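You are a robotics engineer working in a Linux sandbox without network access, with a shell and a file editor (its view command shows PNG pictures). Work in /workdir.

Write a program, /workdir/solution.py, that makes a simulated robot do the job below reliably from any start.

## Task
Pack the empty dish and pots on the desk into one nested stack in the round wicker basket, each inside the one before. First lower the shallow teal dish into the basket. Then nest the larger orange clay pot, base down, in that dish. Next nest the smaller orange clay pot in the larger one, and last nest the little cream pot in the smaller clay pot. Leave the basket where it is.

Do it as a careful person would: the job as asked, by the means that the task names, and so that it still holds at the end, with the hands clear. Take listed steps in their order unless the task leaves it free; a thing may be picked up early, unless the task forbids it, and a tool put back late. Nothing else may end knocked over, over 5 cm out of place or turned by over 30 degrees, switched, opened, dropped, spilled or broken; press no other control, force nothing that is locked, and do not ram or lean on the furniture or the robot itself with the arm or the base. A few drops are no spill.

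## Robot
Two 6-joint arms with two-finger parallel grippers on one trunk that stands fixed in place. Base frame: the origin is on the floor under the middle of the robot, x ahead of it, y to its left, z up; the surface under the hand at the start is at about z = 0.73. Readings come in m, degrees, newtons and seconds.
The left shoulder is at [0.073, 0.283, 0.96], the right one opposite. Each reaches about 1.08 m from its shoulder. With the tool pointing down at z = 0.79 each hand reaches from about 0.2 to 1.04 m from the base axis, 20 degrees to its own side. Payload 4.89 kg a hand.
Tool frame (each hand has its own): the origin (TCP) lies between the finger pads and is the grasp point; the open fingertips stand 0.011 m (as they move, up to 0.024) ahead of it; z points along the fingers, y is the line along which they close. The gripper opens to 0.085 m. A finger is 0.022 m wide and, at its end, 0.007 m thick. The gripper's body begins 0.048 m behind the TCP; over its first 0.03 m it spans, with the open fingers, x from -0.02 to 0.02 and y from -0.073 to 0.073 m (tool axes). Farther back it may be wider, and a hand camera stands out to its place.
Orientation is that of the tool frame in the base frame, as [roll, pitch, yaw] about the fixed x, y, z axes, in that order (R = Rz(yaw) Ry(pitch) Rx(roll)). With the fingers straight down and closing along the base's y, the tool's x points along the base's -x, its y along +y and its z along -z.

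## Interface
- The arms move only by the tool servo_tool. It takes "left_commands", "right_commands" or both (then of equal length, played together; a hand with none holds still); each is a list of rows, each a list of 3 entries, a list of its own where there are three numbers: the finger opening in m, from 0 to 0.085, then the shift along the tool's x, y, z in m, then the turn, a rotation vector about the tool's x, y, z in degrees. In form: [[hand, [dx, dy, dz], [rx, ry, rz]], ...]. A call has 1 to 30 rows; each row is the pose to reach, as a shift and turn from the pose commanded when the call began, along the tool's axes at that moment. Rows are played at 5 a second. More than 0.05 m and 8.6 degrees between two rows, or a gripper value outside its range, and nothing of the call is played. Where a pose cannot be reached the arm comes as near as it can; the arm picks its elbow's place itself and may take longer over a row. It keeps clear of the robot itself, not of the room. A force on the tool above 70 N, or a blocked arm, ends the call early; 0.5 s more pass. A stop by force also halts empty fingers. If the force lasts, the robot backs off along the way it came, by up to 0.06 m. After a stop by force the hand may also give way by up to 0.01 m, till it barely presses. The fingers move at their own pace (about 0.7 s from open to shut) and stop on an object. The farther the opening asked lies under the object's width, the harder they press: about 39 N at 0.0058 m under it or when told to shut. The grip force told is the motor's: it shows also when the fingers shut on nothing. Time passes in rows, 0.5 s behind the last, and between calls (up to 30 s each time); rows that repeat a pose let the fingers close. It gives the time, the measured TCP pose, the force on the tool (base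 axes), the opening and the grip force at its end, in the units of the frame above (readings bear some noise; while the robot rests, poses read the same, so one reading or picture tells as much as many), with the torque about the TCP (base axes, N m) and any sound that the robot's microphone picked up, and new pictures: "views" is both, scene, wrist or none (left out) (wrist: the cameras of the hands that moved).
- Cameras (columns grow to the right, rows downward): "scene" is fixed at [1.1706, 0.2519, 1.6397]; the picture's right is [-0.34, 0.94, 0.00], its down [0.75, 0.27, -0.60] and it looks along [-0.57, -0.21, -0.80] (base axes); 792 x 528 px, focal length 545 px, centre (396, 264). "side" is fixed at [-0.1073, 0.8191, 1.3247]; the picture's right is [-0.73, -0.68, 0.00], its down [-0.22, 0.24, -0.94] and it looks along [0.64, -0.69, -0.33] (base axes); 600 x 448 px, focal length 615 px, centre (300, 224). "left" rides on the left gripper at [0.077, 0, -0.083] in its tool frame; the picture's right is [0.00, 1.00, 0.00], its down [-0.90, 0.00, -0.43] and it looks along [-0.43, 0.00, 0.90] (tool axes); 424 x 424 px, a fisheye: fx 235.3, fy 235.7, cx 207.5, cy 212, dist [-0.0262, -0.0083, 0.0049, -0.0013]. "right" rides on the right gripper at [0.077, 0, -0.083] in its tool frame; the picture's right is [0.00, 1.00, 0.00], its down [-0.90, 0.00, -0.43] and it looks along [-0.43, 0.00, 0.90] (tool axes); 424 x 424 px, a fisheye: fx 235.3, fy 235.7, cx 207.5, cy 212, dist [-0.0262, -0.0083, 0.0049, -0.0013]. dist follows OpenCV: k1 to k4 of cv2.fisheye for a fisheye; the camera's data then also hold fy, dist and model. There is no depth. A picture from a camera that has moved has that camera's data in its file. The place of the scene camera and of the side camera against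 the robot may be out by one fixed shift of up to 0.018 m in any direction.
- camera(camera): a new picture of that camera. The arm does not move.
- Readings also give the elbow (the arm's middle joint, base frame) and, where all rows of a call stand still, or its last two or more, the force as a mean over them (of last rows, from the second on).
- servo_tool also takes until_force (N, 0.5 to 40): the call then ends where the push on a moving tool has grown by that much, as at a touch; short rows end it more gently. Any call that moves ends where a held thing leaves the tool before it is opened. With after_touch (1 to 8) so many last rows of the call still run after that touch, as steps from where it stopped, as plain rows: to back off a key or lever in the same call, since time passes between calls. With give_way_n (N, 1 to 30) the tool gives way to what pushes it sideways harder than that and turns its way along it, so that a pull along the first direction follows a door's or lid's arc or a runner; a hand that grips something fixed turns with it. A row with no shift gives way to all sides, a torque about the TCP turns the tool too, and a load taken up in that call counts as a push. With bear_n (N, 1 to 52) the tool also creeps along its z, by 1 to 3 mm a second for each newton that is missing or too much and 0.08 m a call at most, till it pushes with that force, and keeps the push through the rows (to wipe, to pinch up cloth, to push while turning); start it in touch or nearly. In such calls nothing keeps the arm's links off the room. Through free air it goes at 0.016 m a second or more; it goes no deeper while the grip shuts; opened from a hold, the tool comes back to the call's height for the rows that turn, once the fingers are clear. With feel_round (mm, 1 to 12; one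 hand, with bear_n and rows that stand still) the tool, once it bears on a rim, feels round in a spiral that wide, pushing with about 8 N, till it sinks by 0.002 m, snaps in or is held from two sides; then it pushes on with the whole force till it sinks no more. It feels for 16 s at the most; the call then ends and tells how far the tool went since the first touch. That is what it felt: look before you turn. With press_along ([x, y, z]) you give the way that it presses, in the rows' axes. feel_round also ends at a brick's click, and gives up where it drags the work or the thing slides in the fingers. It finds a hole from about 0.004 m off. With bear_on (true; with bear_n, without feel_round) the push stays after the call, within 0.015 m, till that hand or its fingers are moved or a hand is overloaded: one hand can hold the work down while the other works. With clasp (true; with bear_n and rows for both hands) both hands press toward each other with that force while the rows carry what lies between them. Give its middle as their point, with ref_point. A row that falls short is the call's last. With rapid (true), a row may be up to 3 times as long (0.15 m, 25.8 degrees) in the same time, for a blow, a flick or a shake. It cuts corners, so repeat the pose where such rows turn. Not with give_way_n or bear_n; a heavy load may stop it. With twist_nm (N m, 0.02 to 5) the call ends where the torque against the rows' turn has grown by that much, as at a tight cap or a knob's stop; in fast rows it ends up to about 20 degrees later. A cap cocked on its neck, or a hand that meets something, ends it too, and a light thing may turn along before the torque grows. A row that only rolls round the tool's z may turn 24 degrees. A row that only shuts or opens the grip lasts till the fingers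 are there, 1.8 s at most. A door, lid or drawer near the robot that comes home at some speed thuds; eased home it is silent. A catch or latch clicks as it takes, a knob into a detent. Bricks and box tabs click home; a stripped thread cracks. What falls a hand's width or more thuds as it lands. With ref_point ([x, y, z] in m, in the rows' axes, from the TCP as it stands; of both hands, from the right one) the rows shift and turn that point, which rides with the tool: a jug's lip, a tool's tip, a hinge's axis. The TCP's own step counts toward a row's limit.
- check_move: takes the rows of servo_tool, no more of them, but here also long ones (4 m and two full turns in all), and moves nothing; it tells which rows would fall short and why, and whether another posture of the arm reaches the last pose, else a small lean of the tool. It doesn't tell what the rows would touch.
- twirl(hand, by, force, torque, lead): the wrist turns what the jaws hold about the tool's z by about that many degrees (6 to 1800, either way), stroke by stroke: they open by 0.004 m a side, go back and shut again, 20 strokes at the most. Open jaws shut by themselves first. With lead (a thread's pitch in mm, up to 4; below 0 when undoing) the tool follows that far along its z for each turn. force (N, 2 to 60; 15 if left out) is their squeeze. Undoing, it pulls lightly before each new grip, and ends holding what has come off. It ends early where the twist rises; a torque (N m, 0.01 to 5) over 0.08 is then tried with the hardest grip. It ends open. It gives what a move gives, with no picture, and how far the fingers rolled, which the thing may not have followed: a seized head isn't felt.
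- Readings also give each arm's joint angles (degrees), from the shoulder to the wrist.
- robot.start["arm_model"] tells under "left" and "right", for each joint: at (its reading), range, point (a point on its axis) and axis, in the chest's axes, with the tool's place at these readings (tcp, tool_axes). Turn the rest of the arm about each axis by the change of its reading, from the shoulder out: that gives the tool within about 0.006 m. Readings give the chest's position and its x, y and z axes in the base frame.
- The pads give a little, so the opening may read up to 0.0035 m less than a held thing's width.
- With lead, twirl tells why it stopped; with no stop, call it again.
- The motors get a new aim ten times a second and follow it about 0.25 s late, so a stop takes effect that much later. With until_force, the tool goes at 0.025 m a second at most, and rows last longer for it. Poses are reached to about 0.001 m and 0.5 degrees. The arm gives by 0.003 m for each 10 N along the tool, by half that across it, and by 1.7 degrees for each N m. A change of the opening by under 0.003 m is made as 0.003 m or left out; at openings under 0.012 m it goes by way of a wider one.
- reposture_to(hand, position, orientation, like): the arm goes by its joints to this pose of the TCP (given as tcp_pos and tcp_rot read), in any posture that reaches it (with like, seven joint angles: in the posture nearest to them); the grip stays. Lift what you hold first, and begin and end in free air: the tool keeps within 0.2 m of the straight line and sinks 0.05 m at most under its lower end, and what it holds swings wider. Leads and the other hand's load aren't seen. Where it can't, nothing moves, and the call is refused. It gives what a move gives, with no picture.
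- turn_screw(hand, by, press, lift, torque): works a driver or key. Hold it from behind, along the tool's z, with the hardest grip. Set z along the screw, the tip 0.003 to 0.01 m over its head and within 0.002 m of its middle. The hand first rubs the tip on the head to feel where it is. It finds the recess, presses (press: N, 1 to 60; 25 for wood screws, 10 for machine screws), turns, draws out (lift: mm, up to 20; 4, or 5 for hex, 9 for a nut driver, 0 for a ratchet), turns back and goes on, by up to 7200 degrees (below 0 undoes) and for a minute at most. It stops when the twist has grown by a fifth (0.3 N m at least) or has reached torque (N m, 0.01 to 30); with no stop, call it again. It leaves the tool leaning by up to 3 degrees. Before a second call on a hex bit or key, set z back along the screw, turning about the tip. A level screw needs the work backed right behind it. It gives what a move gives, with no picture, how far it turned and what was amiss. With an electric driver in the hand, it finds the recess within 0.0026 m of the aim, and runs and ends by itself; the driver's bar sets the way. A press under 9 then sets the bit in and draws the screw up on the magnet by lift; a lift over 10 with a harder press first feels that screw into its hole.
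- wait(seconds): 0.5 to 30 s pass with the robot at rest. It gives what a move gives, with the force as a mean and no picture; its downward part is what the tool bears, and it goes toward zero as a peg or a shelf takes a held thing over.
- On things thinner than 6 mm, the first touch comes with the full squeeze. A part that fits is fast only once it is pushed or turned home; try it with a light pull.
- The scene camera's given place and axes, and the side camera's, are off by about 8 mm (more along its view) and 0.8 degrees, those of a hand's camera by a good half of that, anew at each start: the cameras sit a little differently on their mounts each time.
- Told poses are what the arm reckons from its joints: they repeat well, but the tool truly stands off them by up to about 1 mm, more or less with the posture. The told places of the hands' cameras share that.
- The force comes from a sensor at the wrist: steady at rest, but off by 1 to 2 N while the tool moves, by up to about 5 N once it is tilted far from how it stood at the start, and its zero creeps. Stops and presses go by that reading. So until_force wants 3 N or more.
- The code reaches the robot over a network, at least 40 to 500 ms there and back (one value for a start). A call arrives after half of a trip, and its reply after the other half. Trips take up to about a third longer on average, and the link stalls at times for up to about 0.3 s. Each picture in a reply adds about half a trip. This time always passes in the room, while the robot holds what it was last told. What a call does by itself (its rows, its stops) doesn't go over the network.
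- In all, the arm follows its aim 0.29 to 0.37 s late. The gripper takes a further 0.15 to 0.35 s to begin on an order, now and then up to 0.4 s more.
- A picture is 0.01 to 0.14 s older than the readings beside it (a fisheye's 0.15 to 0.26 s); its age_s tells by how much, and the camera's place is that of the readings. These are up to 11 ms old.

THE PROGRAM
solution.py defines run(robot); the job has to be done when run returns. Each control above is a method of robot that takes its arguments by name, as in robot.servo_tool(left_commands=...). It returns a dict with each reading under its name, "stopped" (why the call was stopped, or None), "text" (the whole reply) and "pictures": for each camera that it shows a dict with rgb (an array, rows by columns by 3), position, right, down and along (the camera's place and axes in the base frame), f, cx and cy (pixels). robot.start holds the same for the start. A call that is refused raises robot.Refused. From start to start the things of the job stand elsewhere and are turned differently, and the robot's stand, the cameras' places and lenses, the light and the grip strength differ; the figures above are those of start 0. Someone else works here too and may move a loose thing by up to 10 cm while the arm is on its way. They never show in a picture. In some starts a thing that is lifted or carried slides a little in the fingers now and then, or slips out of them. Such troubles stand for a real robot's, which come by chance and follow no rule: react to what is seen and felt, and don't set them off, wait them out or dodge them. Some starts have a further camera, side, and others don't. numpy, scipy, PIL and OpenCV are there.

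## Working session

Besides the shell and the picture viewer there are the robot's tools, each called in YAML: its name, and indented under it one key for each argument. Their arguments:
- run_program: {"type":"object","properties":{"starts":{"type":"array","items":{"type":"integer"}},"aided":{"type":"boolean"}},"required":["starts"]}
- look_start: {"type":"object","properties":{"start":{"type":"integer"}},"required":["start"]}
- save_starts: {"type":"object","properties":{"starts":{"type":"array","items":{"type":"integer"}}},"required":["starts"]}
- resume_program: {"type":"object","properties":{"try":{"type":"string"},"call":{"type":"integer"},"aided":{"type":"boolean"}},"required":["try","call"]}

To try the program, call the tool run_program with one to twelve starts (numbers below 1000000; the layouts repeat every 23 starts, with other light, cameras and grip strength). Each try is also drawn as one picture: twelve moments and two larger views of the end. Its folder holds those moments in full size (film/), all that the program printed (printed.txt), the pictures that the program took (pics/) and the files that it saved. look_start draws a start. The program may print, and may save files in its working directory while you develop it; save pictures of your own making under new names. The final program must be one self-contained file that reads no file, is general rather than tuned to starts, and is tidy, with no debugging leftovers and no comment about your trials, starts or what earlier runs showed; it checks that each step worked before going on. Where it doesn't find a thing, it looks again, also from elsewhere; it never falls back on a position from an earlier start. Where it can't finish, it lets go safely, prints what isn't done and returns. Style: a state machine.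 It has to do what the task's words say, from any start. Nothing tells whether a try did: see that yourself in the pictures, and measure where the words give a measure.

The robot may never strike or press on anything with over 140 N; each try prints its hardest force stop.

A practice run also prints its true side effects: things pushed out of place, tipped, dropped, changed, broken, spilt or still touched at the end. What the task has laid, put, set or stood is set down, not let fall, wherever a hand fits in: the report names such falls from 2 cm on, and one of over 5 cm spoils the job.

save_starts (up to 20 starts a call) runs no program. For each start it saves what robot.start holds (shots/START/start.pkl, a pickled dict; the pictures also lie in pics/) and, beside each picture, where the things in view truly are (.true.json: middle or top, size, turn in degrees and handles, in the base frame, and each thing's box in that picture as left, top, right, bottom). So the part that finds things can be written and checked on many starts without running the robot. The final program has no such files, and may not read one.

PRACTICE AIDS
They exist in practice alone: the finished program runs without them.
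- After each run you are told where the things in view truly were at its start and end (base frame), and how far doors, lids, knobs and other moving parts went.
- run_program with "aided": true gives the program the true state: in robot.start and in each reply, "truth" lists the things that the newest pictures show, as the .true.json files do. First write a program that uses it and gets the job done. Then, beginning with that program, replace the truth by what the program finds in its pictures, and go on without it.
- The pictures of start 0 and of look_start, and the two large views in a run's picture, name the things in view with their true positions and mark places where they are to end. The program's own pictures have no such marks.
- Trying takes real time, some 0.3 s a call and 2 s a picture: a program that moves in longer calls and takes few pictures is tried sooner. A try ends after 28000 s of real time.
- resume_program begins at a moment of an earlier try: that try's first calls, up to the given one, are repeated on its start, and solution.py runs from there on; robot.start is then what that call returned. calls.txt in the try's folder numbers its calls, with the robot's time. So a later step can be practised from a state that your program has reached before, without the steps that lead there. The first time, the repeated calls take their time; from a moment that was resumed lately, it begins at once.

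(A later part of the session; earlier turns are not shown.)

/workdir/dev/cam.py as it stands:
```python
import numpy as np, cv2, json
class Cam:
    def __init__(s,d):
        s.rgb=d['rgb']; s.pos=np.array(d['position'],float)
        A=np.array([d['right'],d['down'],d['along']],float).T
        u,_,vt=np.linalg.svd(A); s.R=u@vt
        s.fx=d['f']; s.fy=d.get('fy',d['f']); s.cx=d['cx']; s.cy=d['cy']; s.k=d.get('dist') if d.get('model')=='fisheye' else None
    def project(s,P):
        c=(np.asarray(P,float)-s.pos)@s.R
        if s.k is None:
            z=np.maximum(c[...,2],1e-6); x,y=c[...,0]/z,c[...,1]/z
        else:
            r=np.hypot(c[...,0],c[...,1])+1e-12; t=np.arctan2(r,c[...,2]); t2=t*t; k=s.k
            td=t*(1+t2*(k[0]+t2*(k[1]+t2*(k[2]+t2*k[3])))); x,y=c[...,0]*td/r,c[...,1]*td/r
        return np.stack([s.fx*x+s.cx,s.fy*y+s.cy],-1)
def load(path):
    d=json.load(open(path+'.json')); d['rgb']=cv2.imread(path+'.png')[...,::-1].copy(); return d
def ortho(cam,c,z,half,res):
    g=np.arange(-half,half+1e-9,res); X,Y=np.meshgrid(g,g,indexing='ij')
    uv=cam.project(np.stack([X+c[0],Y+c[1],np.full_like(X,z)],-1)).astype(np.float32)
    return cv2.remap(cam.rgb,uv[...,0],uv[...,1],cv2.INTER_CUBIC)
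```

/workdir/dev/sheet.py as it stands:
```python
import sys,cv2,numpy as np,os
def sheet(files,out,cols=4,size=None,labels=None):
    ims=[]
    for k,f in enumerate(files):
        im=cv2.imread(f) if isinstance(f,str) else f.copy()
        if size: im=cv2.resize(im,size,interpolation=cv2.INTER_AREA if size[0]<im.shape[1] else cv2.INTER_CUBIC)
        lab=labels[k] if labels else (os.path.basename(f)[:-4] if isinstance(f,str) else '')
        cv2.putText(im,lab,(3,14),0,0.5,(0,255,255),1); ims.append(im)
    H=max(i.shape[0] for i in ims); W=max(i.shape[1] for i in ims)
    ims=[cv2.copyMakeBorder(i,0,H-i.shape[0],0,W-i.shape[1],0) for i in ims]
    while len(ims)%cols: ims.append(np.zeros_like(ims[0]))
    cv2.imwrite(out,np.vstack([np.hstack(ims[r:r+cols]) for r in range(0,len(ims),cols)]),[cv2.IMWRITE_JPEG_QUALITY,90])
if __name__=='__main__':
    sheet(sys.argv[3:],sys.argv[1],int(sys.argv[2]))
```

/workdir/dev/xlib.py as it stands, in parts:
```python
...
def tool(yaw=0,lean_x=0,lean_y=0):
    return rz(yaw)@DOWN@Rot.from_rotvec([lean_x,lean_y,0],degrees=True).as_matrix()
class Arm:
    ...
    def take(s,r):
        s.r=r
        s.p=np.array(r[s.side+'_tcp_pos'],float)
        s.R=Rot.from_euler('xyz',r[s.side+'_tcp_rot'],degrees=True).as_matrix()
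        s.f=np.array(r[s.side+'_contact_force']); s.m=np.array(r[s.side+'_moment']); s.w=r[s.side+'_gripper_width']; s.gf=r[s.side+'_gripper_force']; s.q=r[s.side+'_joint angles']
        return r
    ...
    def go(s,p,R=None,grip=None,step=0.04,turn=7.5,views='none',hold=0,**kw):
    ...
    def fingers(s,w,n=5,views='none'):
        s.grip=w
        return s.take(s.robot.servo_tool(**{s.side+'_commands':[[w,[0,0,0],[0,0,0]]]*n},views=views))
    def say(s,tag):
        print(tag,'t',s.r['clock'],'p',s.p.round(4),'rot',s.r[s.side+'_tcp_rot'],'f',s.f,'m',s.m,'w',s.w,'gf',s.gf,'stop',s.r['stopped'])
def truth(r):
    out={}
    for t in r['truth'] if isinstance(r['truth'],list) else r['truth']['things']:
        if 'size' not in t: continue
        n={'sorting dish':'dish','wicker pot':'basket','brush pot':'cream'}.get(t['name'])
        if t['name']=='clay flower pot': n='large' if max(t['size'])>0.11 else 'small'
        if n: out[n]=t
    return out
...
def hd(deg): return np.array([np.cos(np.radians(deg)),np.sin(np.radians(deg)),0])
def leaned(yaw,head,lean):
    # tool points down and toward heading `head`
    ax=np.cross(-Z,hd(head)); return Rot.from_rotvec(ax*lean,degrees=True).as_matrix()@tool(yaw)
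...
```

run_program:
  starts: [3]
  aided: true

```text
start 3: the program ran to its end; ended at 234 s after 221 calls; force stops 0; side effects: none; picture: runs/005_start3/film.png
truly, at the start (base frame, m): sorting dish middle [0.866, 0.177, 0.748], turned 85.0 degrees; wicker pot middle [0.756, 0.0, 0.766], turned -71.0 degrees; clay flower pot middle [0.663, -0.196, 0.781], turned -63.0 degrees; clay flower pot middle [0.743, 0.372, 0.771], turned 107.0 degrees; brush pot middle [0.616, 0.099, 0.765], turned 106.0 degrees; printer copy key middle [0.907, 0.374, 0.922], slid to -0.0 (shut 0.0, open 0.002); printer power key middle [0.907, 0.41, 0.922], slid to -0.0 (shut 0.0, open 0.002); printer scan key middle [0.907, 0.338, 0.922], slid to -0.0 (shut 0.0, open 0.002)
truly, at the end (base frame, m): sorting dish middle [0.86, 0.178, 0.748], turned 87.0 degrees; wicker pot middle [0.767, 0.006, 0.766], turned -74.0 degrees; clay flower pot middle [0.659, -0.195, 0.781], turned -68.0 degrees; clay flower pot middle [0.743, 0.372, 0.771], turned 113.0 degrees; brush pot middle [0.616, 0.099, 0.765], turned 106.0 degrees; printer copy key middle [0.907, 0.374, 0.922], slid to -0.0 (shut 0.0, open 0.002); printer scan key middle [0.907, 0.338, 0.922], slid to -0.0 (shut 0.0, open 0.002); printer power key middle [0.907, 0.41, 0.922], slid to -0.0 (shut 0.0, open 0.002); computer mouse middle [0.829, -0.224, 0.747], turned -86.0 degrees; pencil case middle [0.66, -0.39, 0.759]; ink hatch middle [0.996, 0.365, 0.936], turned to -0.0 degrees (shut 0.0, open 95.0); printer output flap middle [0.886, 0.535, 0.814], turned to 0.0 degrees (shut 0.0, open 90.0); water bill middle [1.042, 0.604, 0.936], its own corners [[0.937, 0.456, 0.936], [1.147, 0.455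, 0.936], [1.147, 0.752, 0.936], [0.937, 0.752, 0.936]], 100% lying open; scanner lid middle [1.042, 0.604, 0.929], turned to -0.0 degrees (shut 0.0, open 80.0); all-in-one printer middle [1.054, 0.535, 0.882], turned -90.0 degrees; paper cassette middle [1.02, 0.535, 0.744], slid to 0.0 (shut 0.0, open 0.28)
truly, parts that move: printer copy key slides from 0 (shut) to 2 (open) mm: -0 at the start, -0 to -0 on the way, -0 at the end; printer power key slides from 0 (shut) to 2 (open) mm: -0 at the start, -0 to -0 on the way, -0 at the end; printer scan key slides from 0 (shut) to 2 (open) mm: -0 at the start, -0 to -0 on the way, -0 at the end; ink hatch turns from 0 (shut) to 95 (open) degrees: -0 at the start, -0 to -0 on the way, -0 at the end; keyboard space key slides from 0 (shut) to 2 (open) mm: -0 at the start, -0 to -0 on the way, -0 at the end; keyboard z key slides from 0 (shut) to 2 (open) mm: -0 at the start, -0 to -0 on the way, -0 at the end; keyboard x key slides from 0 (shut) to 2 (open) mm: -0 at the start, -0 to -0 on the way, -0 at the end; keyboard save key slides from 0 (shut) to 2 (open) mm: -0 at the start, -0 to -0 on the way, -0 at the end
    0.   ] tilt 0 yaw -71.0
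basket h 0.025 dir [-1, 0, 0] tcp-centre 0.0425 moved [-0.017  0.001  0.   ] tilt 0 yaw -72.0
basket h 0.012 dir [1, 0, 0] tcp-centre 0.038 moved [0.021 0.    0.   ] tilt 0 yaw -72.0
basket h 0.012 dir [-1, 0, 0] tcp-centre 0.0393 moved [-0.021  0.001  0.   ] tilt 0 yaw -72.0
basket h 0.066 dir [0, 1, 0] tcp-centre 0.0549 moved [0.    0.009 0.   ] tilt 0 yaw -72.0
basket h 0.066 dir [0, -1, 0] tcp-centre 0.0555 moved [-0.001 -0.009  0.   ] tilt 0 yaw -72.0
basket h 0.055 dir [0, 1, 0] tcp-centre 0.048 moved [0.002 0.015 0.   ] tilt 0 yaw -71.0
basket h 0.055 dir [0, -1, 0] tcp-centre 0.0486 moved [ 0.001 -0.015  0.   ] tilt 0 yaw -73.0
basket h 0.045 dir [0, 1, 0] tcp-centre 0.046 moved [0.002 0.018 0.   ] tilt 0 yaw -71.0
basket h 0.045 dir [0, -1, 0] tcp-centre 0.0465 moved [ 0.002 -0.017  0.   ] tilt 0 yaw -73.0
basket h 0.035 dir [0, 1, 0] tcp-centre 0.0441 moved [0.001 0.02  0.   ] tilt 0 yaw -71.0
basket h 0.035 dir [0, -1, 0] tcp-centre 0.0447 moved [ 0.001 -0.019  0.   ] tilt 0 yaw -73.0
basket h 0.025 dir [0, 1, 0] tcp-centre 0.0363 moved [0.002 0.027 0.003] tilt 4 yaw -72.0
basket h 0.025 dir [0, -1, 0] tcp-centre 0.0387 moved [ 0.001 -0.026  0.003] tilt 4 yaw -73.0
small h 0.078 dir [1, 0, 0] tcp-centre 0.0291 moved [ 0.007 -0.001  0.   ] tilt 0 yaw 108.0
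small h 0.078 dir [-1, 0, 0] tcp-centre 0.0296 moved [-0.006  0.001  0.   ] tilt 1 yaw 110.0
small h 0.07 dir [1, 0, 0] tcp-centre 0.0302 moved [ 0.006 -0.001  0.001] tilt 3 yaw 111.0
small h 0.07 dir [-1, 0, 0] tcp-centre 0.0282 moved [-0.008  0.001  0.   ] tilt 0 yaw 112.0
small h 0.06 dir [1, 0, 0] tcp-centre 0.026 moved [0.01  0.    0.003] tilt 7 yaw 113.0
small h 0.06 dir [-1, 0, 0] tcp-centre 0.0255 moved [-0.01  -0.001  0.004] tilt 8 yaw 113.0
large h 0.099 dir [1, 0, 0] tcp-centre 0.0416 moved [0.006 0.002 0.002] tilt 2 yaw -65.0
large h 0.099 dir [-1, 0, 0] tcp-centre 0.0408 moved [-0.007 -0.001  0.001] tilt 1 yaw -66.0
large h 0.09 dir [1, 0, 0] tcp-centre 0.0422 moved [0.006 0.    0.003] tilt 5 yaw -66.0
large h 0.09 dir [-1, 0, 0] tcp-centre 0.0401 moved [-0.007  0.     0.001] tilt 0 yaw -68.0
large h 0.08 dir [1, 0, 0] tcp-centre 0.0351 moved [ 0.012 -0.001  0.002] tilt 3 yaw -68.0
large h 0.08 dir [-1, 0, 0] tcp-centre 0.0367 moved [-0.011  0.001  0.004] tilt 6 yaw -68.0
large h 0.065 dir [1, 0, 0] tcp-centre 0.0316 moved [ 0.017 -0.001  0.   ] tilt 0 yaw -68.0
large h 0.065 dir [-1, 0, 0] tcp-centre 0.0307 moved [-0.017  0.001  0.   ] tilt 0 yaw -68.0
```

```bash
cd /workdir; d=$(ls -d runs/* | tail -1); cut -c1-200 $d/printed.txt | head -24;  python3 dev/sheet.py dev/out/s.jpg 4 $(ls $d/pics/0*_left.png | grep -v 000_)
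```

```text
in 0 0.012 t 6.3 p [0.8662 0.1767 0.7703] rot [-180.0, 0.0, 180.0] f [-0.6 -0.1  0.6] m [ 0.01 -0.1   0.01] w 0.0403 gf 0.1 stop None
spread t 9.3 p [0.8661 0.1764 0.771 ] rot [-180.0, 0.1, 180.0] f [-0.4 -0.1  1.6] m [ 0.02 -0.09  0.01] w 0.0847 gf 0.2 stop None
{'name': 'sorting dish', 'centre': [0.866, 0.177, 0.748], 'size': [0.11, 0.11, 0.036], 'yaw': 86.0, 'tilt': 0, 'foot_top_z': [0.73, 0.766]}
lifted t 11.7 p [0.8659 0.1766 0.7851] rot [-180.0, 0.0, 180.0] f [ 0.4 -0.5 -0.4] m [0.07 0.04 0.01] w 0.0847 gf 0.1 stop None
{'name': 'sorting dish', 'centre': [0.866, 0.177, 0.748], 'size': [0.11, 0.11, 0.036], 'yaw': 86.0, 'tilt': 0, 'foot_top_z': [0.73, 0.766]}
in 0 0.018 t 22.2 p [0.8666 0.1772 0.7641] rot [180.0, -0.1, -180.0] f [-0.3 -0.1  0.4] m [ 0.02 -0.07  0.03] w 0.0401 gf 0.2 stop None
spread t 25.0 p [0.8665 0.1771 0.7644] rot [180.0, -0.1, -180.0] f [-0.3 -0.4  2.3] m [ 0.05 -0.07  0.01] w 0.0864 gf 0.1 stop None
{'name': 'sorting dish', 'centre': [0.866, 0.177, 0.748], 'size': [0.11, 0.11, 0.036], 'yaw': 86.0, 'tilt': 0, 'foot_top_z': [0.73, 0.766]}
lifted t 27.4 p [0.8663 0.1771 0.7785] rot [180.0, -0.1, -180.0] f [ 0.1 -0.5 -0.3] m [0.09 0.01 0.  ] w 0.0852 gf 0.1 stop None
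{'name': 'sorting dish', 'centre': [0.866, 0.177, 0.748], 'size': [0.11, 0.11, 0.036], 'yaw': 86.0, 'tilt': 0, 'foot_top_z': [0.73, 0.766]}
in 0 0.025 t 36.5 p [0.8658 0.1779 0.7565] rot [-179.8, 0.0, -180.0] f [-0.3 -0.4  0.1] m [ 0.08 -0.05  0.02] w 0.0401 gf 0.0 stop None
spread t 39.4 p [0.8661 0.1775 0.7579] rot [-179.9, 0.0, -180.0] f [-0.3 -0.5  2.1] m [ 0.07 -0.07 -0.01] w 0.0871 gf 0.1 stop None
{'name': 'sorting dish', 'centre': [0.866, 0.178, 0.748], 'size': [0.11, 0.11, 0.036], 'yaw': 87.0, 'tilt': 0, 'foot_top_z': [0.73, 0.766]}
lifted t 41.8 p [0.8659 0.1773 0.7723] rot [-179.9, -0.1, -179.9] f [-0.6 -0.6  0.5] m [ 0.12 -0.1   0.01] w 0.0852 gf 0.0 stop None
{'name': 'sorting dish', 'centre': [0.866, 0.178, 0.748], 'size': [0.11, 0.11, 0.036], 'yaw': 88.0, 'tilt': 0, 'foot_top_z': [0.73, 0.766]}
in 20 0.018 t 51.4 p [0.861  0.1774 0.763 ] rot [-180.0, 19.8, -179.9] f [-0.8  0.1  1.1] m [ 0.   -0.07  0.01] w 0.0403 gf 0.0 stop None
spread t 54.2 p [0.8613 0.1776 0.7638] rot [-180.0, 19.8, -179.8] f [ 1.1 -0.2  3.8] m [ 0.02 -0.01  0.03] w 0.0864 gf 0.2 stop None
{'name': 'sorting dish', 'centre': [0.861, 0.178, 0.748], 'size': [0.11, 0.11, 0.036], 'yaw': 86.0, 'tilt': 0, 'foot_top_z': [0.73, 0.766]}
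lifted t 56.6 p [0.8604 0.1775 0.7775] rot [-180.0, 19.8, -179.9] f [-1.5  0.3  0.8] m [-0.02 -0.16  0.  ] w 0.0852 gf 0.0 stop None
{'name': 'sorting dish', 'centre': [0.859, 0.178, 0.748], 'size': [0.11, 0.11, 0.036], 'yaw': 86.0, 'tilt': 0, 'foot_top_z': [0.73, 0.766]}
basket h 0.066 dir [1, 0, 0] tcp-centre 0.0509 moved [0.008 0.    0.   ] tilt 0 yaw -72.0
basket h 0.066 dir [-1, 0, 0] tcp-centre 0.0517 moved [-0.008  0.001  0.   ] tilt 0 yaw -72.0
basket h 0.055 dir [1, 0, 0] tcp-centre 0.0494 moved [0.011 0.    0.   ] tilt 0 yaw -70.0
basket h 0.055 dir [-1, 0, 0] tcp-centre 0.0487 moved [-0.011 -0.001  0.   ] tilt 0 yaw -72.0
```

View /workdir/dev/out/s.jpg

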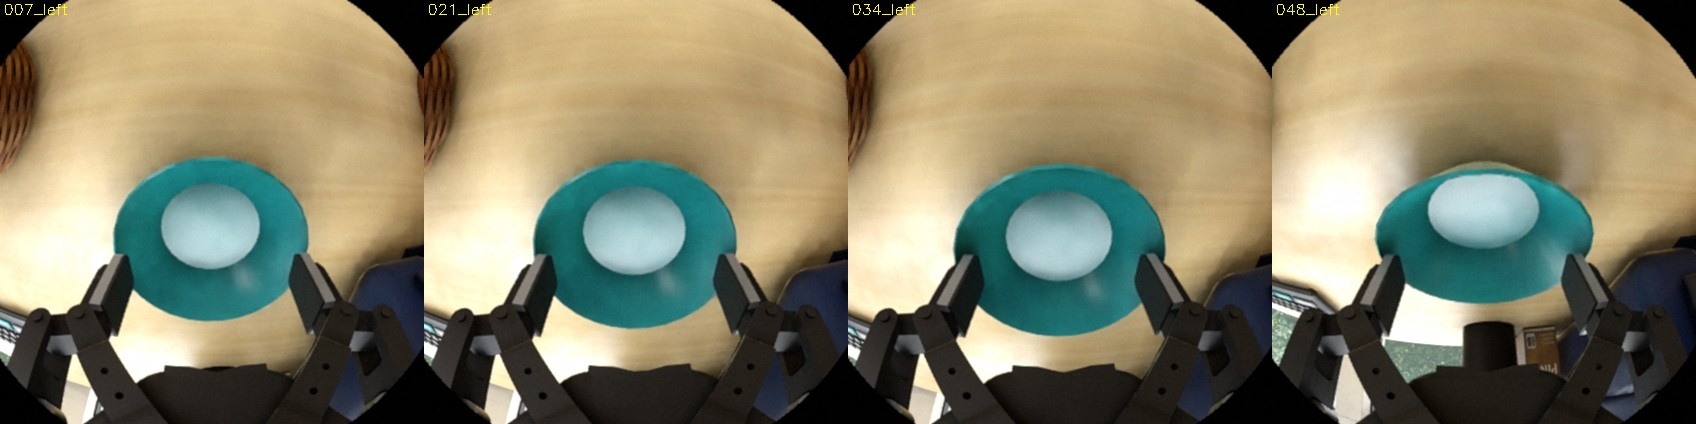

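```bash
cd /workdir; cat > dev/x4.py <<'EOF'
def run(robot):
    L=Arm(robot,'left'); Rr=Arm(robot,'right')
    L.go([0.55,0.10,1.08],tool(0),grip=0.0)
    # right camera looks level along +y
    R=tool(90); R=Rot.from_euler('x',64.5,degrees=True).as_matrix()@R
    Rr.go([0.55,-0.25,1.15],tool(90)); Rr.go([0.55,-0.10,1.14],R); Rr.say('r')
    for yaw,w in ((0,0.0),(90,0.0),(90,0.03),(90,0.085),(-90,0.06)):
        L.go([0.55,0.10,1.04],tool(yaw),grip=w,hold=5); L.say('l'); robot.camera(camera='right'); 
    Rr.go([0.55,-0.02,1.14],R)
    for yaw,w in ((-90,0.0),):
        L.go([0.55,0.06,1.09],tool(yaw),grip=w,hold=5); L.say('l'); robot.camera(camera='right'); 
EOF
cat dev/xlib.py dev/x4.py > solution.py
```

```text
(no output)
```

run_program:
  starts: [3]
  aided: true

```text
start 3: the program ran to its end; ended at 33 s after 16 calls; force stops 0; side effects: none; picture: runs/006_start3/film.png
truly, at the start (base frame, m): sorting dish middle [0.866, 0.177, 0.748], turned 85.0 degrees; wicker pot middle [0.756, 0.0, 0.766], turned -71.0 degrees; clay flower pot middle [0.663, -0.196, 0.781], turned -63.0 degrees; clay flower pot middle [0.743, 0.372, 0.771], turned 107.0 degrees; brush pot middle [0.616, 0.099, 0.765], turned 106.0 degrees; printer copy key middle [0.907, 0.374, 0.922], slid to -0.0 (shut 0.0, open 0.002); printer power key middle [0.907, 0.41, 0.922], slid to -0.0 (shut 0.0, open 0.002); printer scan key middle [0.907, 0.338, 0.922], slid to -0.0 (shut 0.0, open 0.002)
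truly, at the end (base frame, m): sorting dish middle [0.866, 0.177, 0.748], turned 85.0 degrees; wicker pot middle [0.756, 0.0, 0.766], turned -71.0 degrees; clay flower pot middle [0.663, -0.196, 0.781], turned -63.0 degrees; clay flower pot middle [0.743, 0.372, 0.771], turned 107.0 degrees; brush pot middle [0.616, 0.099, 0.765], turned 106.0 degrees
truly, parts that move: printer copy key slides from 0 (shut) to 2 (open) mm: -0 at the start, -0 to -0 on the way, -0 at the end; printer power key slides from 0 (shut) to 2 (open) mm: -0 at the start, -0 to -0 on the way, -0 at the end; printer scan key slides from 0 (shut) to 2 (open) mm: -0 at the start, -0 to -0 on the way, -0 at the end
r t 8.9 p [ 0.5508 -0.1008  1.1403] rot [-180.0, 64.6, -90.2] f [-1.1  0.6  0.9] m [-0.14 -0.09 -0.11] w 0.0852 gf 0.0 stop None
l t 12.0 p [0.5503 0.0992 1.0397] rot [179.9, 0.0, 180.0] f [-0.1 -0.2 -0.4] m [ 0.04 -0.04  0.03] w 0.0 gf 31.0 stop None
l t 16.8 p [0.5491 0.1002 1.0398] rot [179.9, -0.1, -90.2] f [-0.4 -0.2 -0.1] m [ 0.06 -0.07  0.01] w 0.0 gf 31.0 stop None
l t 19.1 p [0.5507 0.1003 1.04  ] rot [179.9, -0.1, -89.7] f [-0.7 -0.5  0. ] m [ 0.09 -0.11  0.02] w 0.03 gf 0.1 stop None
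l t 21.4 p [0.5502 0.0996 1.0399] rot [180.0, 0.0, -90.3] f [-0.1  0.3 -0.1] m [-0.05 -0.01  0.01] w 0.0847 gf 0.1 stop None
l t 28.4 p [0.5498 0.1001 1.0404] rot [179.9, 0.1, 90.4] f [-0.2 -0.3  0.1] m [ 0.04 -0.03  0.01] w 0.06 gf 0.0 stop None
l t 32.3 p [0.5495 0.0595 1.0902] rot [-179.9, -0.2, 89.8] f [ 0.7 -0.2 -0.2] m [0.03 0.1  0.  ] w 0.0 gf 30.6 stop None
```

```bash
cd /workdir; d=$(ls -d runs/* | tail -1); cut -c1-200 $d/printed.txt | head -24; cat > dev/t2.py <<EOF
import sys,glob; sys.path.insert(0,'dev')
from cam import *; from sheet import sheet
fs=sorted(glob.glob('$d/pics/*_right.png'))[1:]
ims=[]
for k,f in enumerate(fs):
    cam=Cam(load(f[:-4])); y,z=(0.10,1.04) if k<5 else (0.06,1.09)
    res=0.0005 if k<5 else 0.00025
    X,Zz=np.meshgrid((np.arange(560)-280)*res,(470-np.arange(560))*res)
    uv=cam.project(np.stack([0.55+X,np.full_like(X,y),z+Zz],-1)).astype(np.float32)
    im=cv2.remap(cam.rgb,uv[...,0],uv[...,1],cv2.INTER_CUBIC)[...,::-1].copy()
    im=(255*(im/255.)**0.6).astype(np.uint8)
    for a in range(-280,280,40):
        for b in range(-80,480,40): cv2.circle(im,(280+a,470-b),1,(0,0,255) if a==0 or b==0 else (0,255,0),-1)
    ims.append(im)
sheet(ims,'dev/out/s.jpg',3)
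EOF
python3 dev/t2.py
```

```text
r t 8.9 p [ 0.5508 -0.1008  1.1403] rot [-180.0, 64.6, -90.2] f [-1.1  0.6  0.9] m [-0.14 -0.09 -0.11] w 0.0852 gf 0.0 stop None
l t 12.0 p [0.5503 0.0992 1.0397] rot [179.9, 0.0, 180.0] f [-0.1 -0.2 -0.4] m [ 0.04 -0.04  0.03] w 0.0 gf 31.0 stop None
l t 16.8 p [0.5491 0.1002 1.0398] rot [179.9, -0.1, -90.2] f [-0.4 -0.2 -0.1] m [ 0.06 -0.07  0.01] w 0.0 gf 31.0 stop None
l t 19.1 p [0.5507 0.1003 1.04  ] rot [179.9, -0.1, -89.7] f [-0.7 -0.5  0. ] m [ 0.09 -0.11  0.02] w 0.03 gf 0.1 stop None
l t 21.4 p [0.5502 0.0996 1.0399] rot [180.0, 0.0, -90.3] f [-0.1  0.3 -0.1] m [-0.05 -0.01  0.01] w 0.0847 gf 0.1 stop None
l t 28.4 p [0.5498 0.1001 1.0404] rot [179.9, 0.1, 90.4] f [-0.2 -0.3  0.1] m [ 0.04 -0.03  0.01] w 0.06 gf 0.0 stop None
l t 32.3 p [0.5495 0.0595 1.0902] rot [-179.9, -0.2, 89.8] f [ 0.7 -0.2 -0.2] m [0.03 0.1  0.  ] w 0.0 gf 30.6 stop None
```

View /workdir/dev/out/s.jpg

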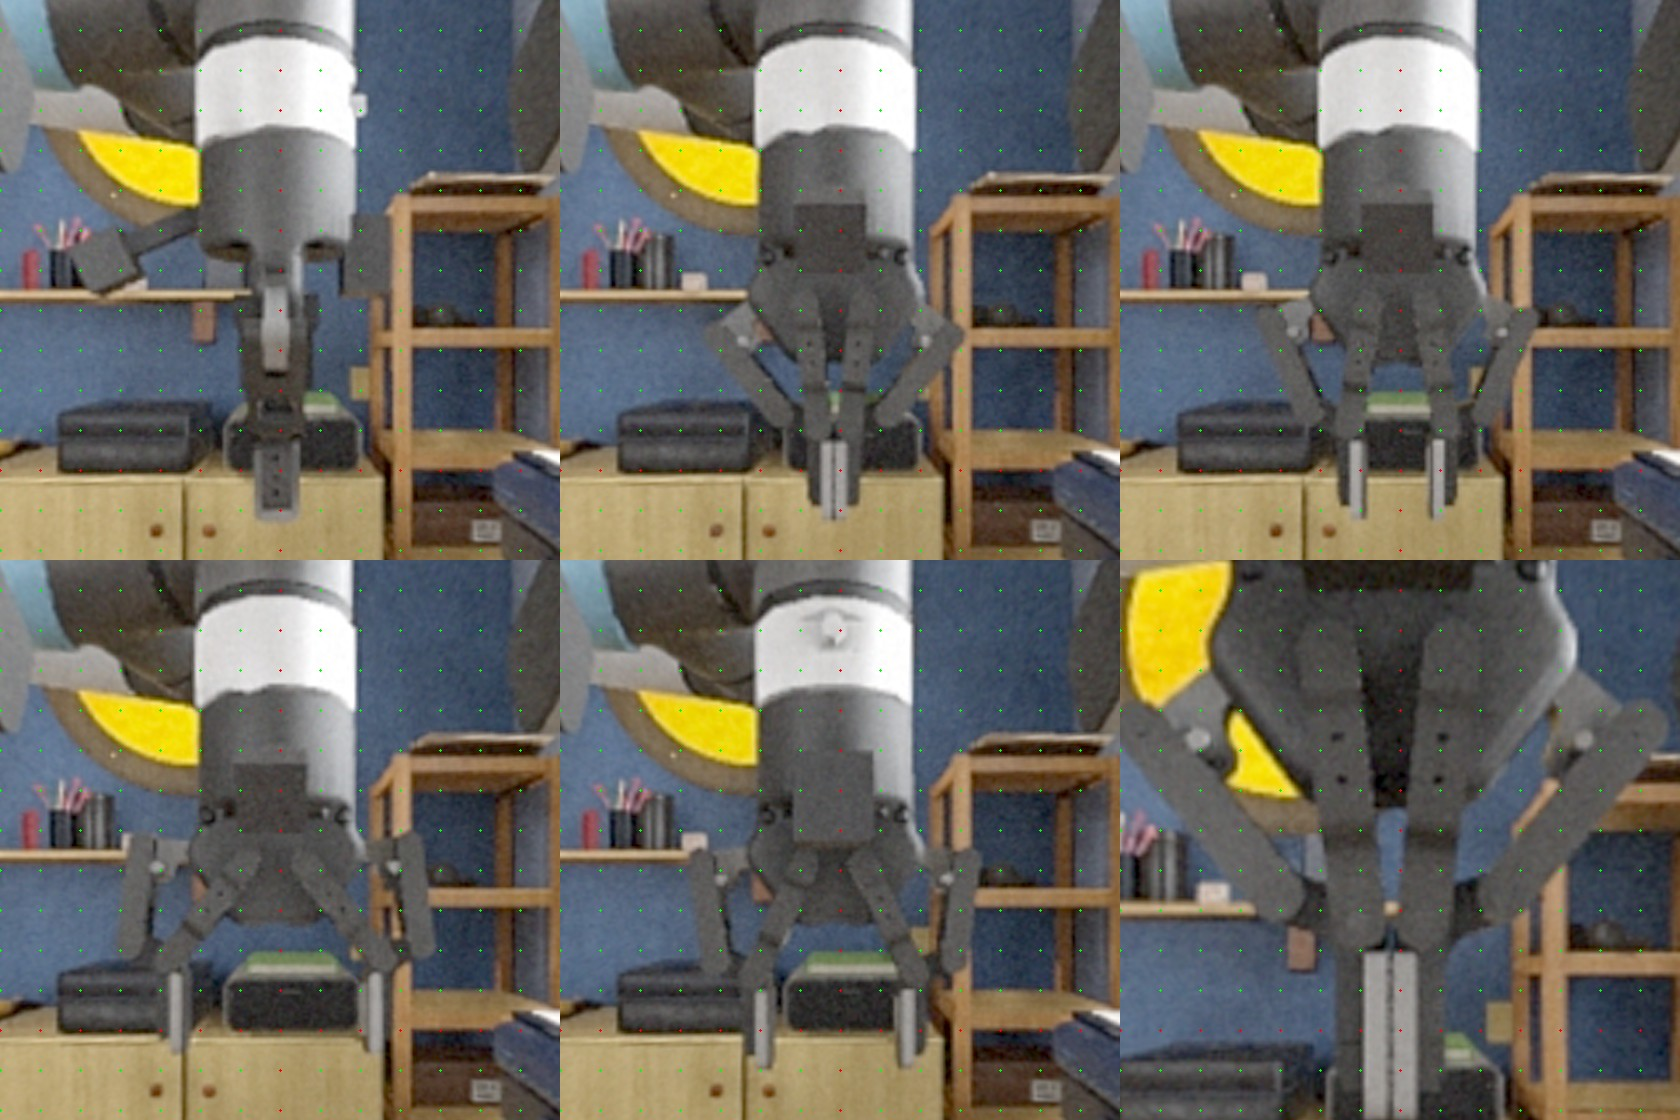

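```bash
cd /workdir; cat >> dev/xlib.py <<'EOF'
def tr(robot):
    return truth(robot.check_move(left_commands=[[0.08,[0,0,0],[0,0,0]]]))
def st(robot,tag,*names):
    T=tr(robot); print(tag,' | '.join('%s %s tilt %s'%(n,T[n]['centre'],T[n]['tilt']) for n in names if n in T)); return T
EOF
cat > dev/x5.py <<'EOF'
def run(robot):
    L=Arm(robot,'left'); Rr=Arm(robot,'right')
    T=truth(robot.start)
    for n,top,lean,depth,w0,w in (('small',0.812,0,0.013,0.04,0.07),('small',0.812,0,0.013,0.04,0.085),('small',0.812,25,0.011,0.04,0.085),('small',0.812,0,0.025,0.035,0.07),
                                  ('cream',0.80,0,0.022,0.0,0.03),('cream',0.80,0,0.022,0.0,0.045),('cream',0.80,18,0.02,0.0,0.035)):
        c=np.array(T[n]['centre']); R=leaned(0,0,lean)
        L.go([L.p[0],L.p[1],0.88]); L.go([c[0],c[1],0.88],R,grip=w0,hold=3)
        T=tr(robot); c=np.array(T[n]['centre'])
        p=np.array([c[0],c[1],top-depth])-R[:,2]*(0.019 if n=='small' else 0.024)+(np.array([0.003,0,0]) if n=='cream' and lean else 0)
        L.go(p+[0,0,0.03]); L.go(p,step=0.008,until_force=4); print('==',n,lean,depth,w,L.r['stopped'])
        L.fingers(w,7); st(robot,'spread w %s'%L.w,n); f0=L.f
        L.go(L.p+[0,0,0.02],step=0.005,hold=3,views='wrist'); st(robot,'lifted w %s'%L.w,n)
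        L.take(robot.wait(seconds=20)); st(robot,'waited %s'%L.r['left_mean force'],n)
        p=L.p.copy()
        L.go(p+[0,0,0.15],step=0.05); L.go(p+[0,0.15,0.15],step=0.05); L.go(p+[0,0,0.15],step=0.05); L.go(p,step=0.05); st(robot,'moved',n)
        rows=[[w,[0,0,-0.12*k],[0,0,0]] for k in (1,1,1,0,0,0)]
        L.take(robot.servo_tool(left_commands=rows,rapid=True)); st(robot,'rapid',n)
        L.go(L.p+[0,0,-0.02],step=0.005,until_force=3)
        L.fingers(w0,5); L.go(L.p+[0,0,0.06]); T=st(robot,'end',n)
    L.go([0.7,0.2,0.95],tool(0))
    c=np.array(T['dish']['centre']); head=-25
    R=leaned(head+90,head,30)
    rim=np.array([c[0],c[1],0.766])-hd(head)*0.053
    L.go(rim+[0,0,0.18],R,grip=0.025)
    p=rim+R[:,2]*(0.016-0.0245)
    L.go(p-R[:,2]*0.04); L.go(p,step=0.008,until_force=4)
    L.fingers(0,6); L.go(L.p+[0,0,0.12],step=0.02); st(robot,'lifted','dish')
    b=np.array(T['basket']['centre']); R=leaned(head+90,head,0)
    rim=np.array([b[0],b[1],0.90])-hd(head)*0.042
    off=R[:,2]*(0.016-0.0245)
    L.go(rim+off,R); st(robot,'above','dish','basket')
    rim[2]=0.813; L.go(rim+off,step=0.005,until_force=3,views='wrist'); L.say('down'); st(robot,'down','dish','basket')
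    L.fingers(0.014,5,views='wrist'); st(robot,'open','dish','basket')
    for k in range(4):
        L.go(L.p+[0,0,0.006]); st(robot,'up','dish','basket')
    L.go(L.p+[0,0,0.05],views='wrist'); st(robot,'clear','dish','basket')
EOF
cat dev/xlib.py dev/x5.py > solution.py
```

```text
(no output)
```

run_program:
  starts: [3]
  aided: true

```text
start 3: the program ran to its end; ended at 375 s after 177 calls; force stops 0; side effects: brush pot tipped; flower pot tipped; picture: runs/007_start3/film.png
truly, at the start (base frame, m): sorting dish middle [0.866, 0.177, 0.748], turned 85.0 degrees; wicker pot middle [0.756, 0.0, 0.766], turned -71.0 degrees; clay flower pot middle [0.663, -0.196, 0.781], turned -63.0 degrees; clay flower pot middle [0.743, 0.372, 0.771], turned 107.0 degrees; brush pot middle [0.616, 0.099, 0.765], turned 106.0 degrees; printer copy key middle [0.907, 0.374, 0.922], slid to -0.0 (shut 0.0, open 0.002); printer power key middle [0.907, 0.41, 0.922], slid to -0.0 (shut 0.0, open 0.002); printer scan key middle [0.907, 0.338, 0.922], slid to -0.0 (shut 0.0, open 0.002)
truly, at the end (base frame, m): sorting dish middle [0.757, 0.0, 0.753], turned 83.0 degrees; wicker pot middle [0.756, 0.001, 0.766], turned -72.0 degrees; clay flower pot middle [0.663, -0.196, 0.781], turned -63.0 degrees; clay flower pot middle [0.819, 0.436, 0.768], turned 114.0 degrees; brush pot middle [0.702, 0.329, 0.754], turned 127.0 degrees; computer mouse middle [0.829, -0.224, 0.747], turned -86.0 degrees; keyboard space key middle [1.023, -0.072, 0.746], slid to -0.0 (shut 0.0, open 0.002); keyboard save key middle [1.023, -0.124, 0.746], slid to -0.0 (shut 0.0, open 0.002); keyboard z key middle [1.049, -0.063, 0.746], slid to -0.0 (shut 0.0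, open 0.002); printer scan key middle [0.907, 0.338, 0.922], slid to -0.0 (shut 0.0, open 0.002); keyboard x key middle [1.049, -0.082, 0.746], slid to -0.0 (shut 0.0, open 0.002); keyboard c key middle [1.049, -0.101, 0.746], slid to -0.0 (shut 0.0, open 0.002); keyboard a key middle [1.068, -0.059, 0.746], slid to -0.0 (shut 0.0, open 0.002); keyboard v key middle [1.049, -0.12, 0.746], slid to -0.0 (shut 0.0, open 0.002); keyboard print key middle [1.023, -0.176, 0.746], slid to -0.0 (shut 0.0, open 0.002); keyboard s key middle [1.068, -0.078, 0.746], slid to -0.0 (shut 0.0, open 0.002)
truly, parts that move: printer copy key slides from 0 (shut) to 2 (open) mm: -0 at the start, -0 to -0 on the way, -0 at the end; printer power key slides from 0 (shut) to 2 (open) mm: -0 at the start, -0 to -0 on the way, -0 at the end; printer scan key slides from 0 (shut) to 2 (open) mm: -0 at the start, -0 to -0 on the way, -0 at the end; printer output flap turns from 0 (shut) to 90 (open) degrees: 0 at the start, 0 to 0 on the way, 0 at the end; ink hatch turns from 0 (shut) to 95 (open) degrees: -0 at the start, -0 to -0 on the way, -0 at the end; paper cassette slides from 0 (shut) to 280 (open) mm: 0 at the start, 0 to 0 on the way, 0 at the end; scanner lid turns from 0 (shut) to 80 (open) degrees: -0 at the start, -0 to -0 on the way, -0 at the end; keyboard space key slides from 0 (shut) to 2 (open) mm: -0 at the start, -0 to -0 on the way, -0 at the end
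 0.435, 0.768] tilt 79
moved small [0.819, 0.435, 0.768] tilt 79
rapid small [0.819, 0.435, 0.768] tilt 79
end small [0.819, 0.435, 0.768] tilt 79
== small 0 0.025 0.07 stopped in row 2 (left hand): the force on the tool changed by as much as was asked; the commanded pose now lies on the row's line, as far along as the tool got
spread w 0.0703 small [0.819, 0.436, 0.768] tilt 79
lifted w 0.0703 small [0.819, 0.436, 0.768] tilt 79
waited [-0.33, -1.24, -0.05] small [0.819, 0.436, 0.768] tilt 79
moved small [0.819, 0.436, 0.768] tilt 79
rapid small [0.819, 0.436, 0.768] tilt 79
end small [0.819, 0.436, 0.768] tilt 79
== cream 0 0.022 0.03 None
spread w 0.0305 cream [0.616, 0.099, 0.765] tilt 0
lifted w 0.0305 cream [0.616, 0.099, 0.784] tilt 0
waited [0.13, 0.18, -2.19] cream [0.616, 0.099, 0.784] tilt 0
moved cream [0.703, 0.334, 0.754] tilt 90
rapid cream [0.703, 0.334, 0.754] tilt 90
end cream [0.703, 0.334, 0.754] tilt 90
== cream 0 0.022 0.045 None
spread w 0.0451 cream [0.703, 0.334, 0.754] tilt 90
lifted w 0.0451 cream [0.703, 0.334, 0.754] tilt 90
waited [0.05, -0.4, 0.31] cream [0.703, 0.334, 0.754] tilt 90
moved cream [0.703, 0.334, 0.754] tilt 90
rapid cream [0.703, 0.334, 0.754] tilt 90
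end cream [0.701, 0.327, 0.755] tilt 89
== cream 18 0.02 0.035 stopped in row 4 (left hand): the force on the tool changed by as much as was asked; the commanded pose now lies on the row's line, as far along as the tool got
spread w 0.0348 cream [0.701, 0.327, 0.754] tilt 89
lifted w 0.0348 cream [0.701, 0.327, 0.754] tilt 89
waited [-1.18, 0.13, 1.54] cream [0.701, 0.327, 0.754] tilt 89
moved cream [0.701, 0.327, 0.754] tilt 89
rapid cream [0.701, 0.327, 0.754] tilt 89
end cream [0.702, 0.329, 0.754] tilt 90
lifted dish [0.865, 0.176, 0.867] tilt 1
above dish [0.75, 0.002, 0.857] tilt 30 | basket [0.756, 0.0, 0.766] tilt 0
down t 365.2 p [0.7188 0.0176 0.8216] rot [-179.8, 0.0, -115.0] f [-0.9 -0.8 -0.6] m [ 0.14 -0.08  0.  ] w 0.0031 gf 34.4 stop None
down dish [0.751, 0.002, 0.771] tilt 30 | basket [0.756, 0.0, 0.766] tilt 0
open dish [0.749, 0.004, 0.767] tilt 26 | basket [0.756, 0.0, 0.766] tilt 0
up dish [0.757, 0.0, 0.753] tilt 0 | basket [0.756, 0.001, 0.766] tilt 0
up dish [0.757, 0.0, 0.753] tilt 0 | basket [0.756, 0.001, 0.766] tilt 0
up dish [0.757, 0.0, 0.753] tilt 0 | basket [0.756, 0.001, 0.766] tilt 0
up dish [0.757, 0.0, 0.753] tilt 0 | basket [0.756, 0.001, 0.766] tilt 0
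clear dish [0.757, 0.0, 0.753] tilt 0 | basket [0.756, 0.001, 0.766] tilt 0
```

```bash
cd /workdir; d=$(ls -d runs/* | tail -1); cut -c1-200 $d/printed.txt | head -36;  python3 dev/sheet.py dev/out/s.jpg 5 $(ls $d/pics/*_left.png | grep -v 000_)
```

```text
== small 0 0.013 0.07 None
spread w 0.0689 small [0.745, 0.372, 0.771] tilt 0
lifted w 0.0703 small [0.745, 0.372, 0.771] tilt 0
waited [0.22, 0.38, -0.41] small [0.745, 0.372, 0.771] tilt 0
moved small [0.745, 0.372, 0.771] tilt 0
rapid small [0.745, 0.372, 0.771] tilt 0
end small [0.746, 0.382, 0.771] tilt 0
== small 0 0.013 0.085 None
spread w 0.0869 small [0.746, 0.383, 0.771] tilt 0
lifted w 0.0864 small [0.745, 0.383, 0.79] tilt 0
waited [0.36, -0.8, -1.92] small [0.745, 0.383, 0.79] tilt 0
moved small [0.819, 0.433, 0.768] tilt 78
rapid small [0.819, 0.435, 0.768] tilt 79
end small [0.819, 0.435, 0.768] tilt 79
== small 25 0.011 0.085 stopped in row 4 (left hand): the force on the tool changed by as much as was asked; the commanded pose now lies on the row's line, as far along as the tool got
spread w 0.0852 small [0.819, 0.435, 0.768] tilt 79
lifted w 0.0852 small [0.819, 0.435, 0.768] tilt 79
waited [-1.07, -0.31, -0.18] small [0.819, 0.435, 0.768] tilt 79
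moved small [0.819, 0.435, 0.768] tilt 79
rapid small [0.819, 0.435, 0.768] tilt 79
end small [0.819, 0.435, 0.768] tilt 79
== small 0 0.025 0.07 stopped in row 2 (left hand): the force on the tool changed by as much as was asked; the commanded pose now lies on the row's line, as far along as the tool got
spread w 0.0703 small [0.819, 0.436, 0.768] tilt 79
lifted w 0.0703 small [0.819, 0.436, 0.768] tilt 79
waited [-0.33, -1.24, -0.05] small [0.819, 0.436, 0.768] tilt 79
moved small [0.819, 0.436, 0.768] tilt 79
rapid small [0.819, 0.436, 0.768] tilt 79
end small [0.819, 0.436, 0.768] tilt 79
== cream 0 0.022 0.03 None
spread w 0.0305 cream [0.616, 0.099, 0.765] tilt 0
lifted w 0.0305 cream [0.616, 0.099, 0.784] tilt 0
waited [0.13, 0.18, -2.19] cream [0.616, 0.099, 0.784] tilt 0
moved cream [0.703, 0.334, 0.754] tilt 90
rapid cream [0.703, 0.334, 0.754] tilt 90
end cream [0.703, 0.334, 0.754] tilt 90
== cream 0 0.022 0.045 None
```

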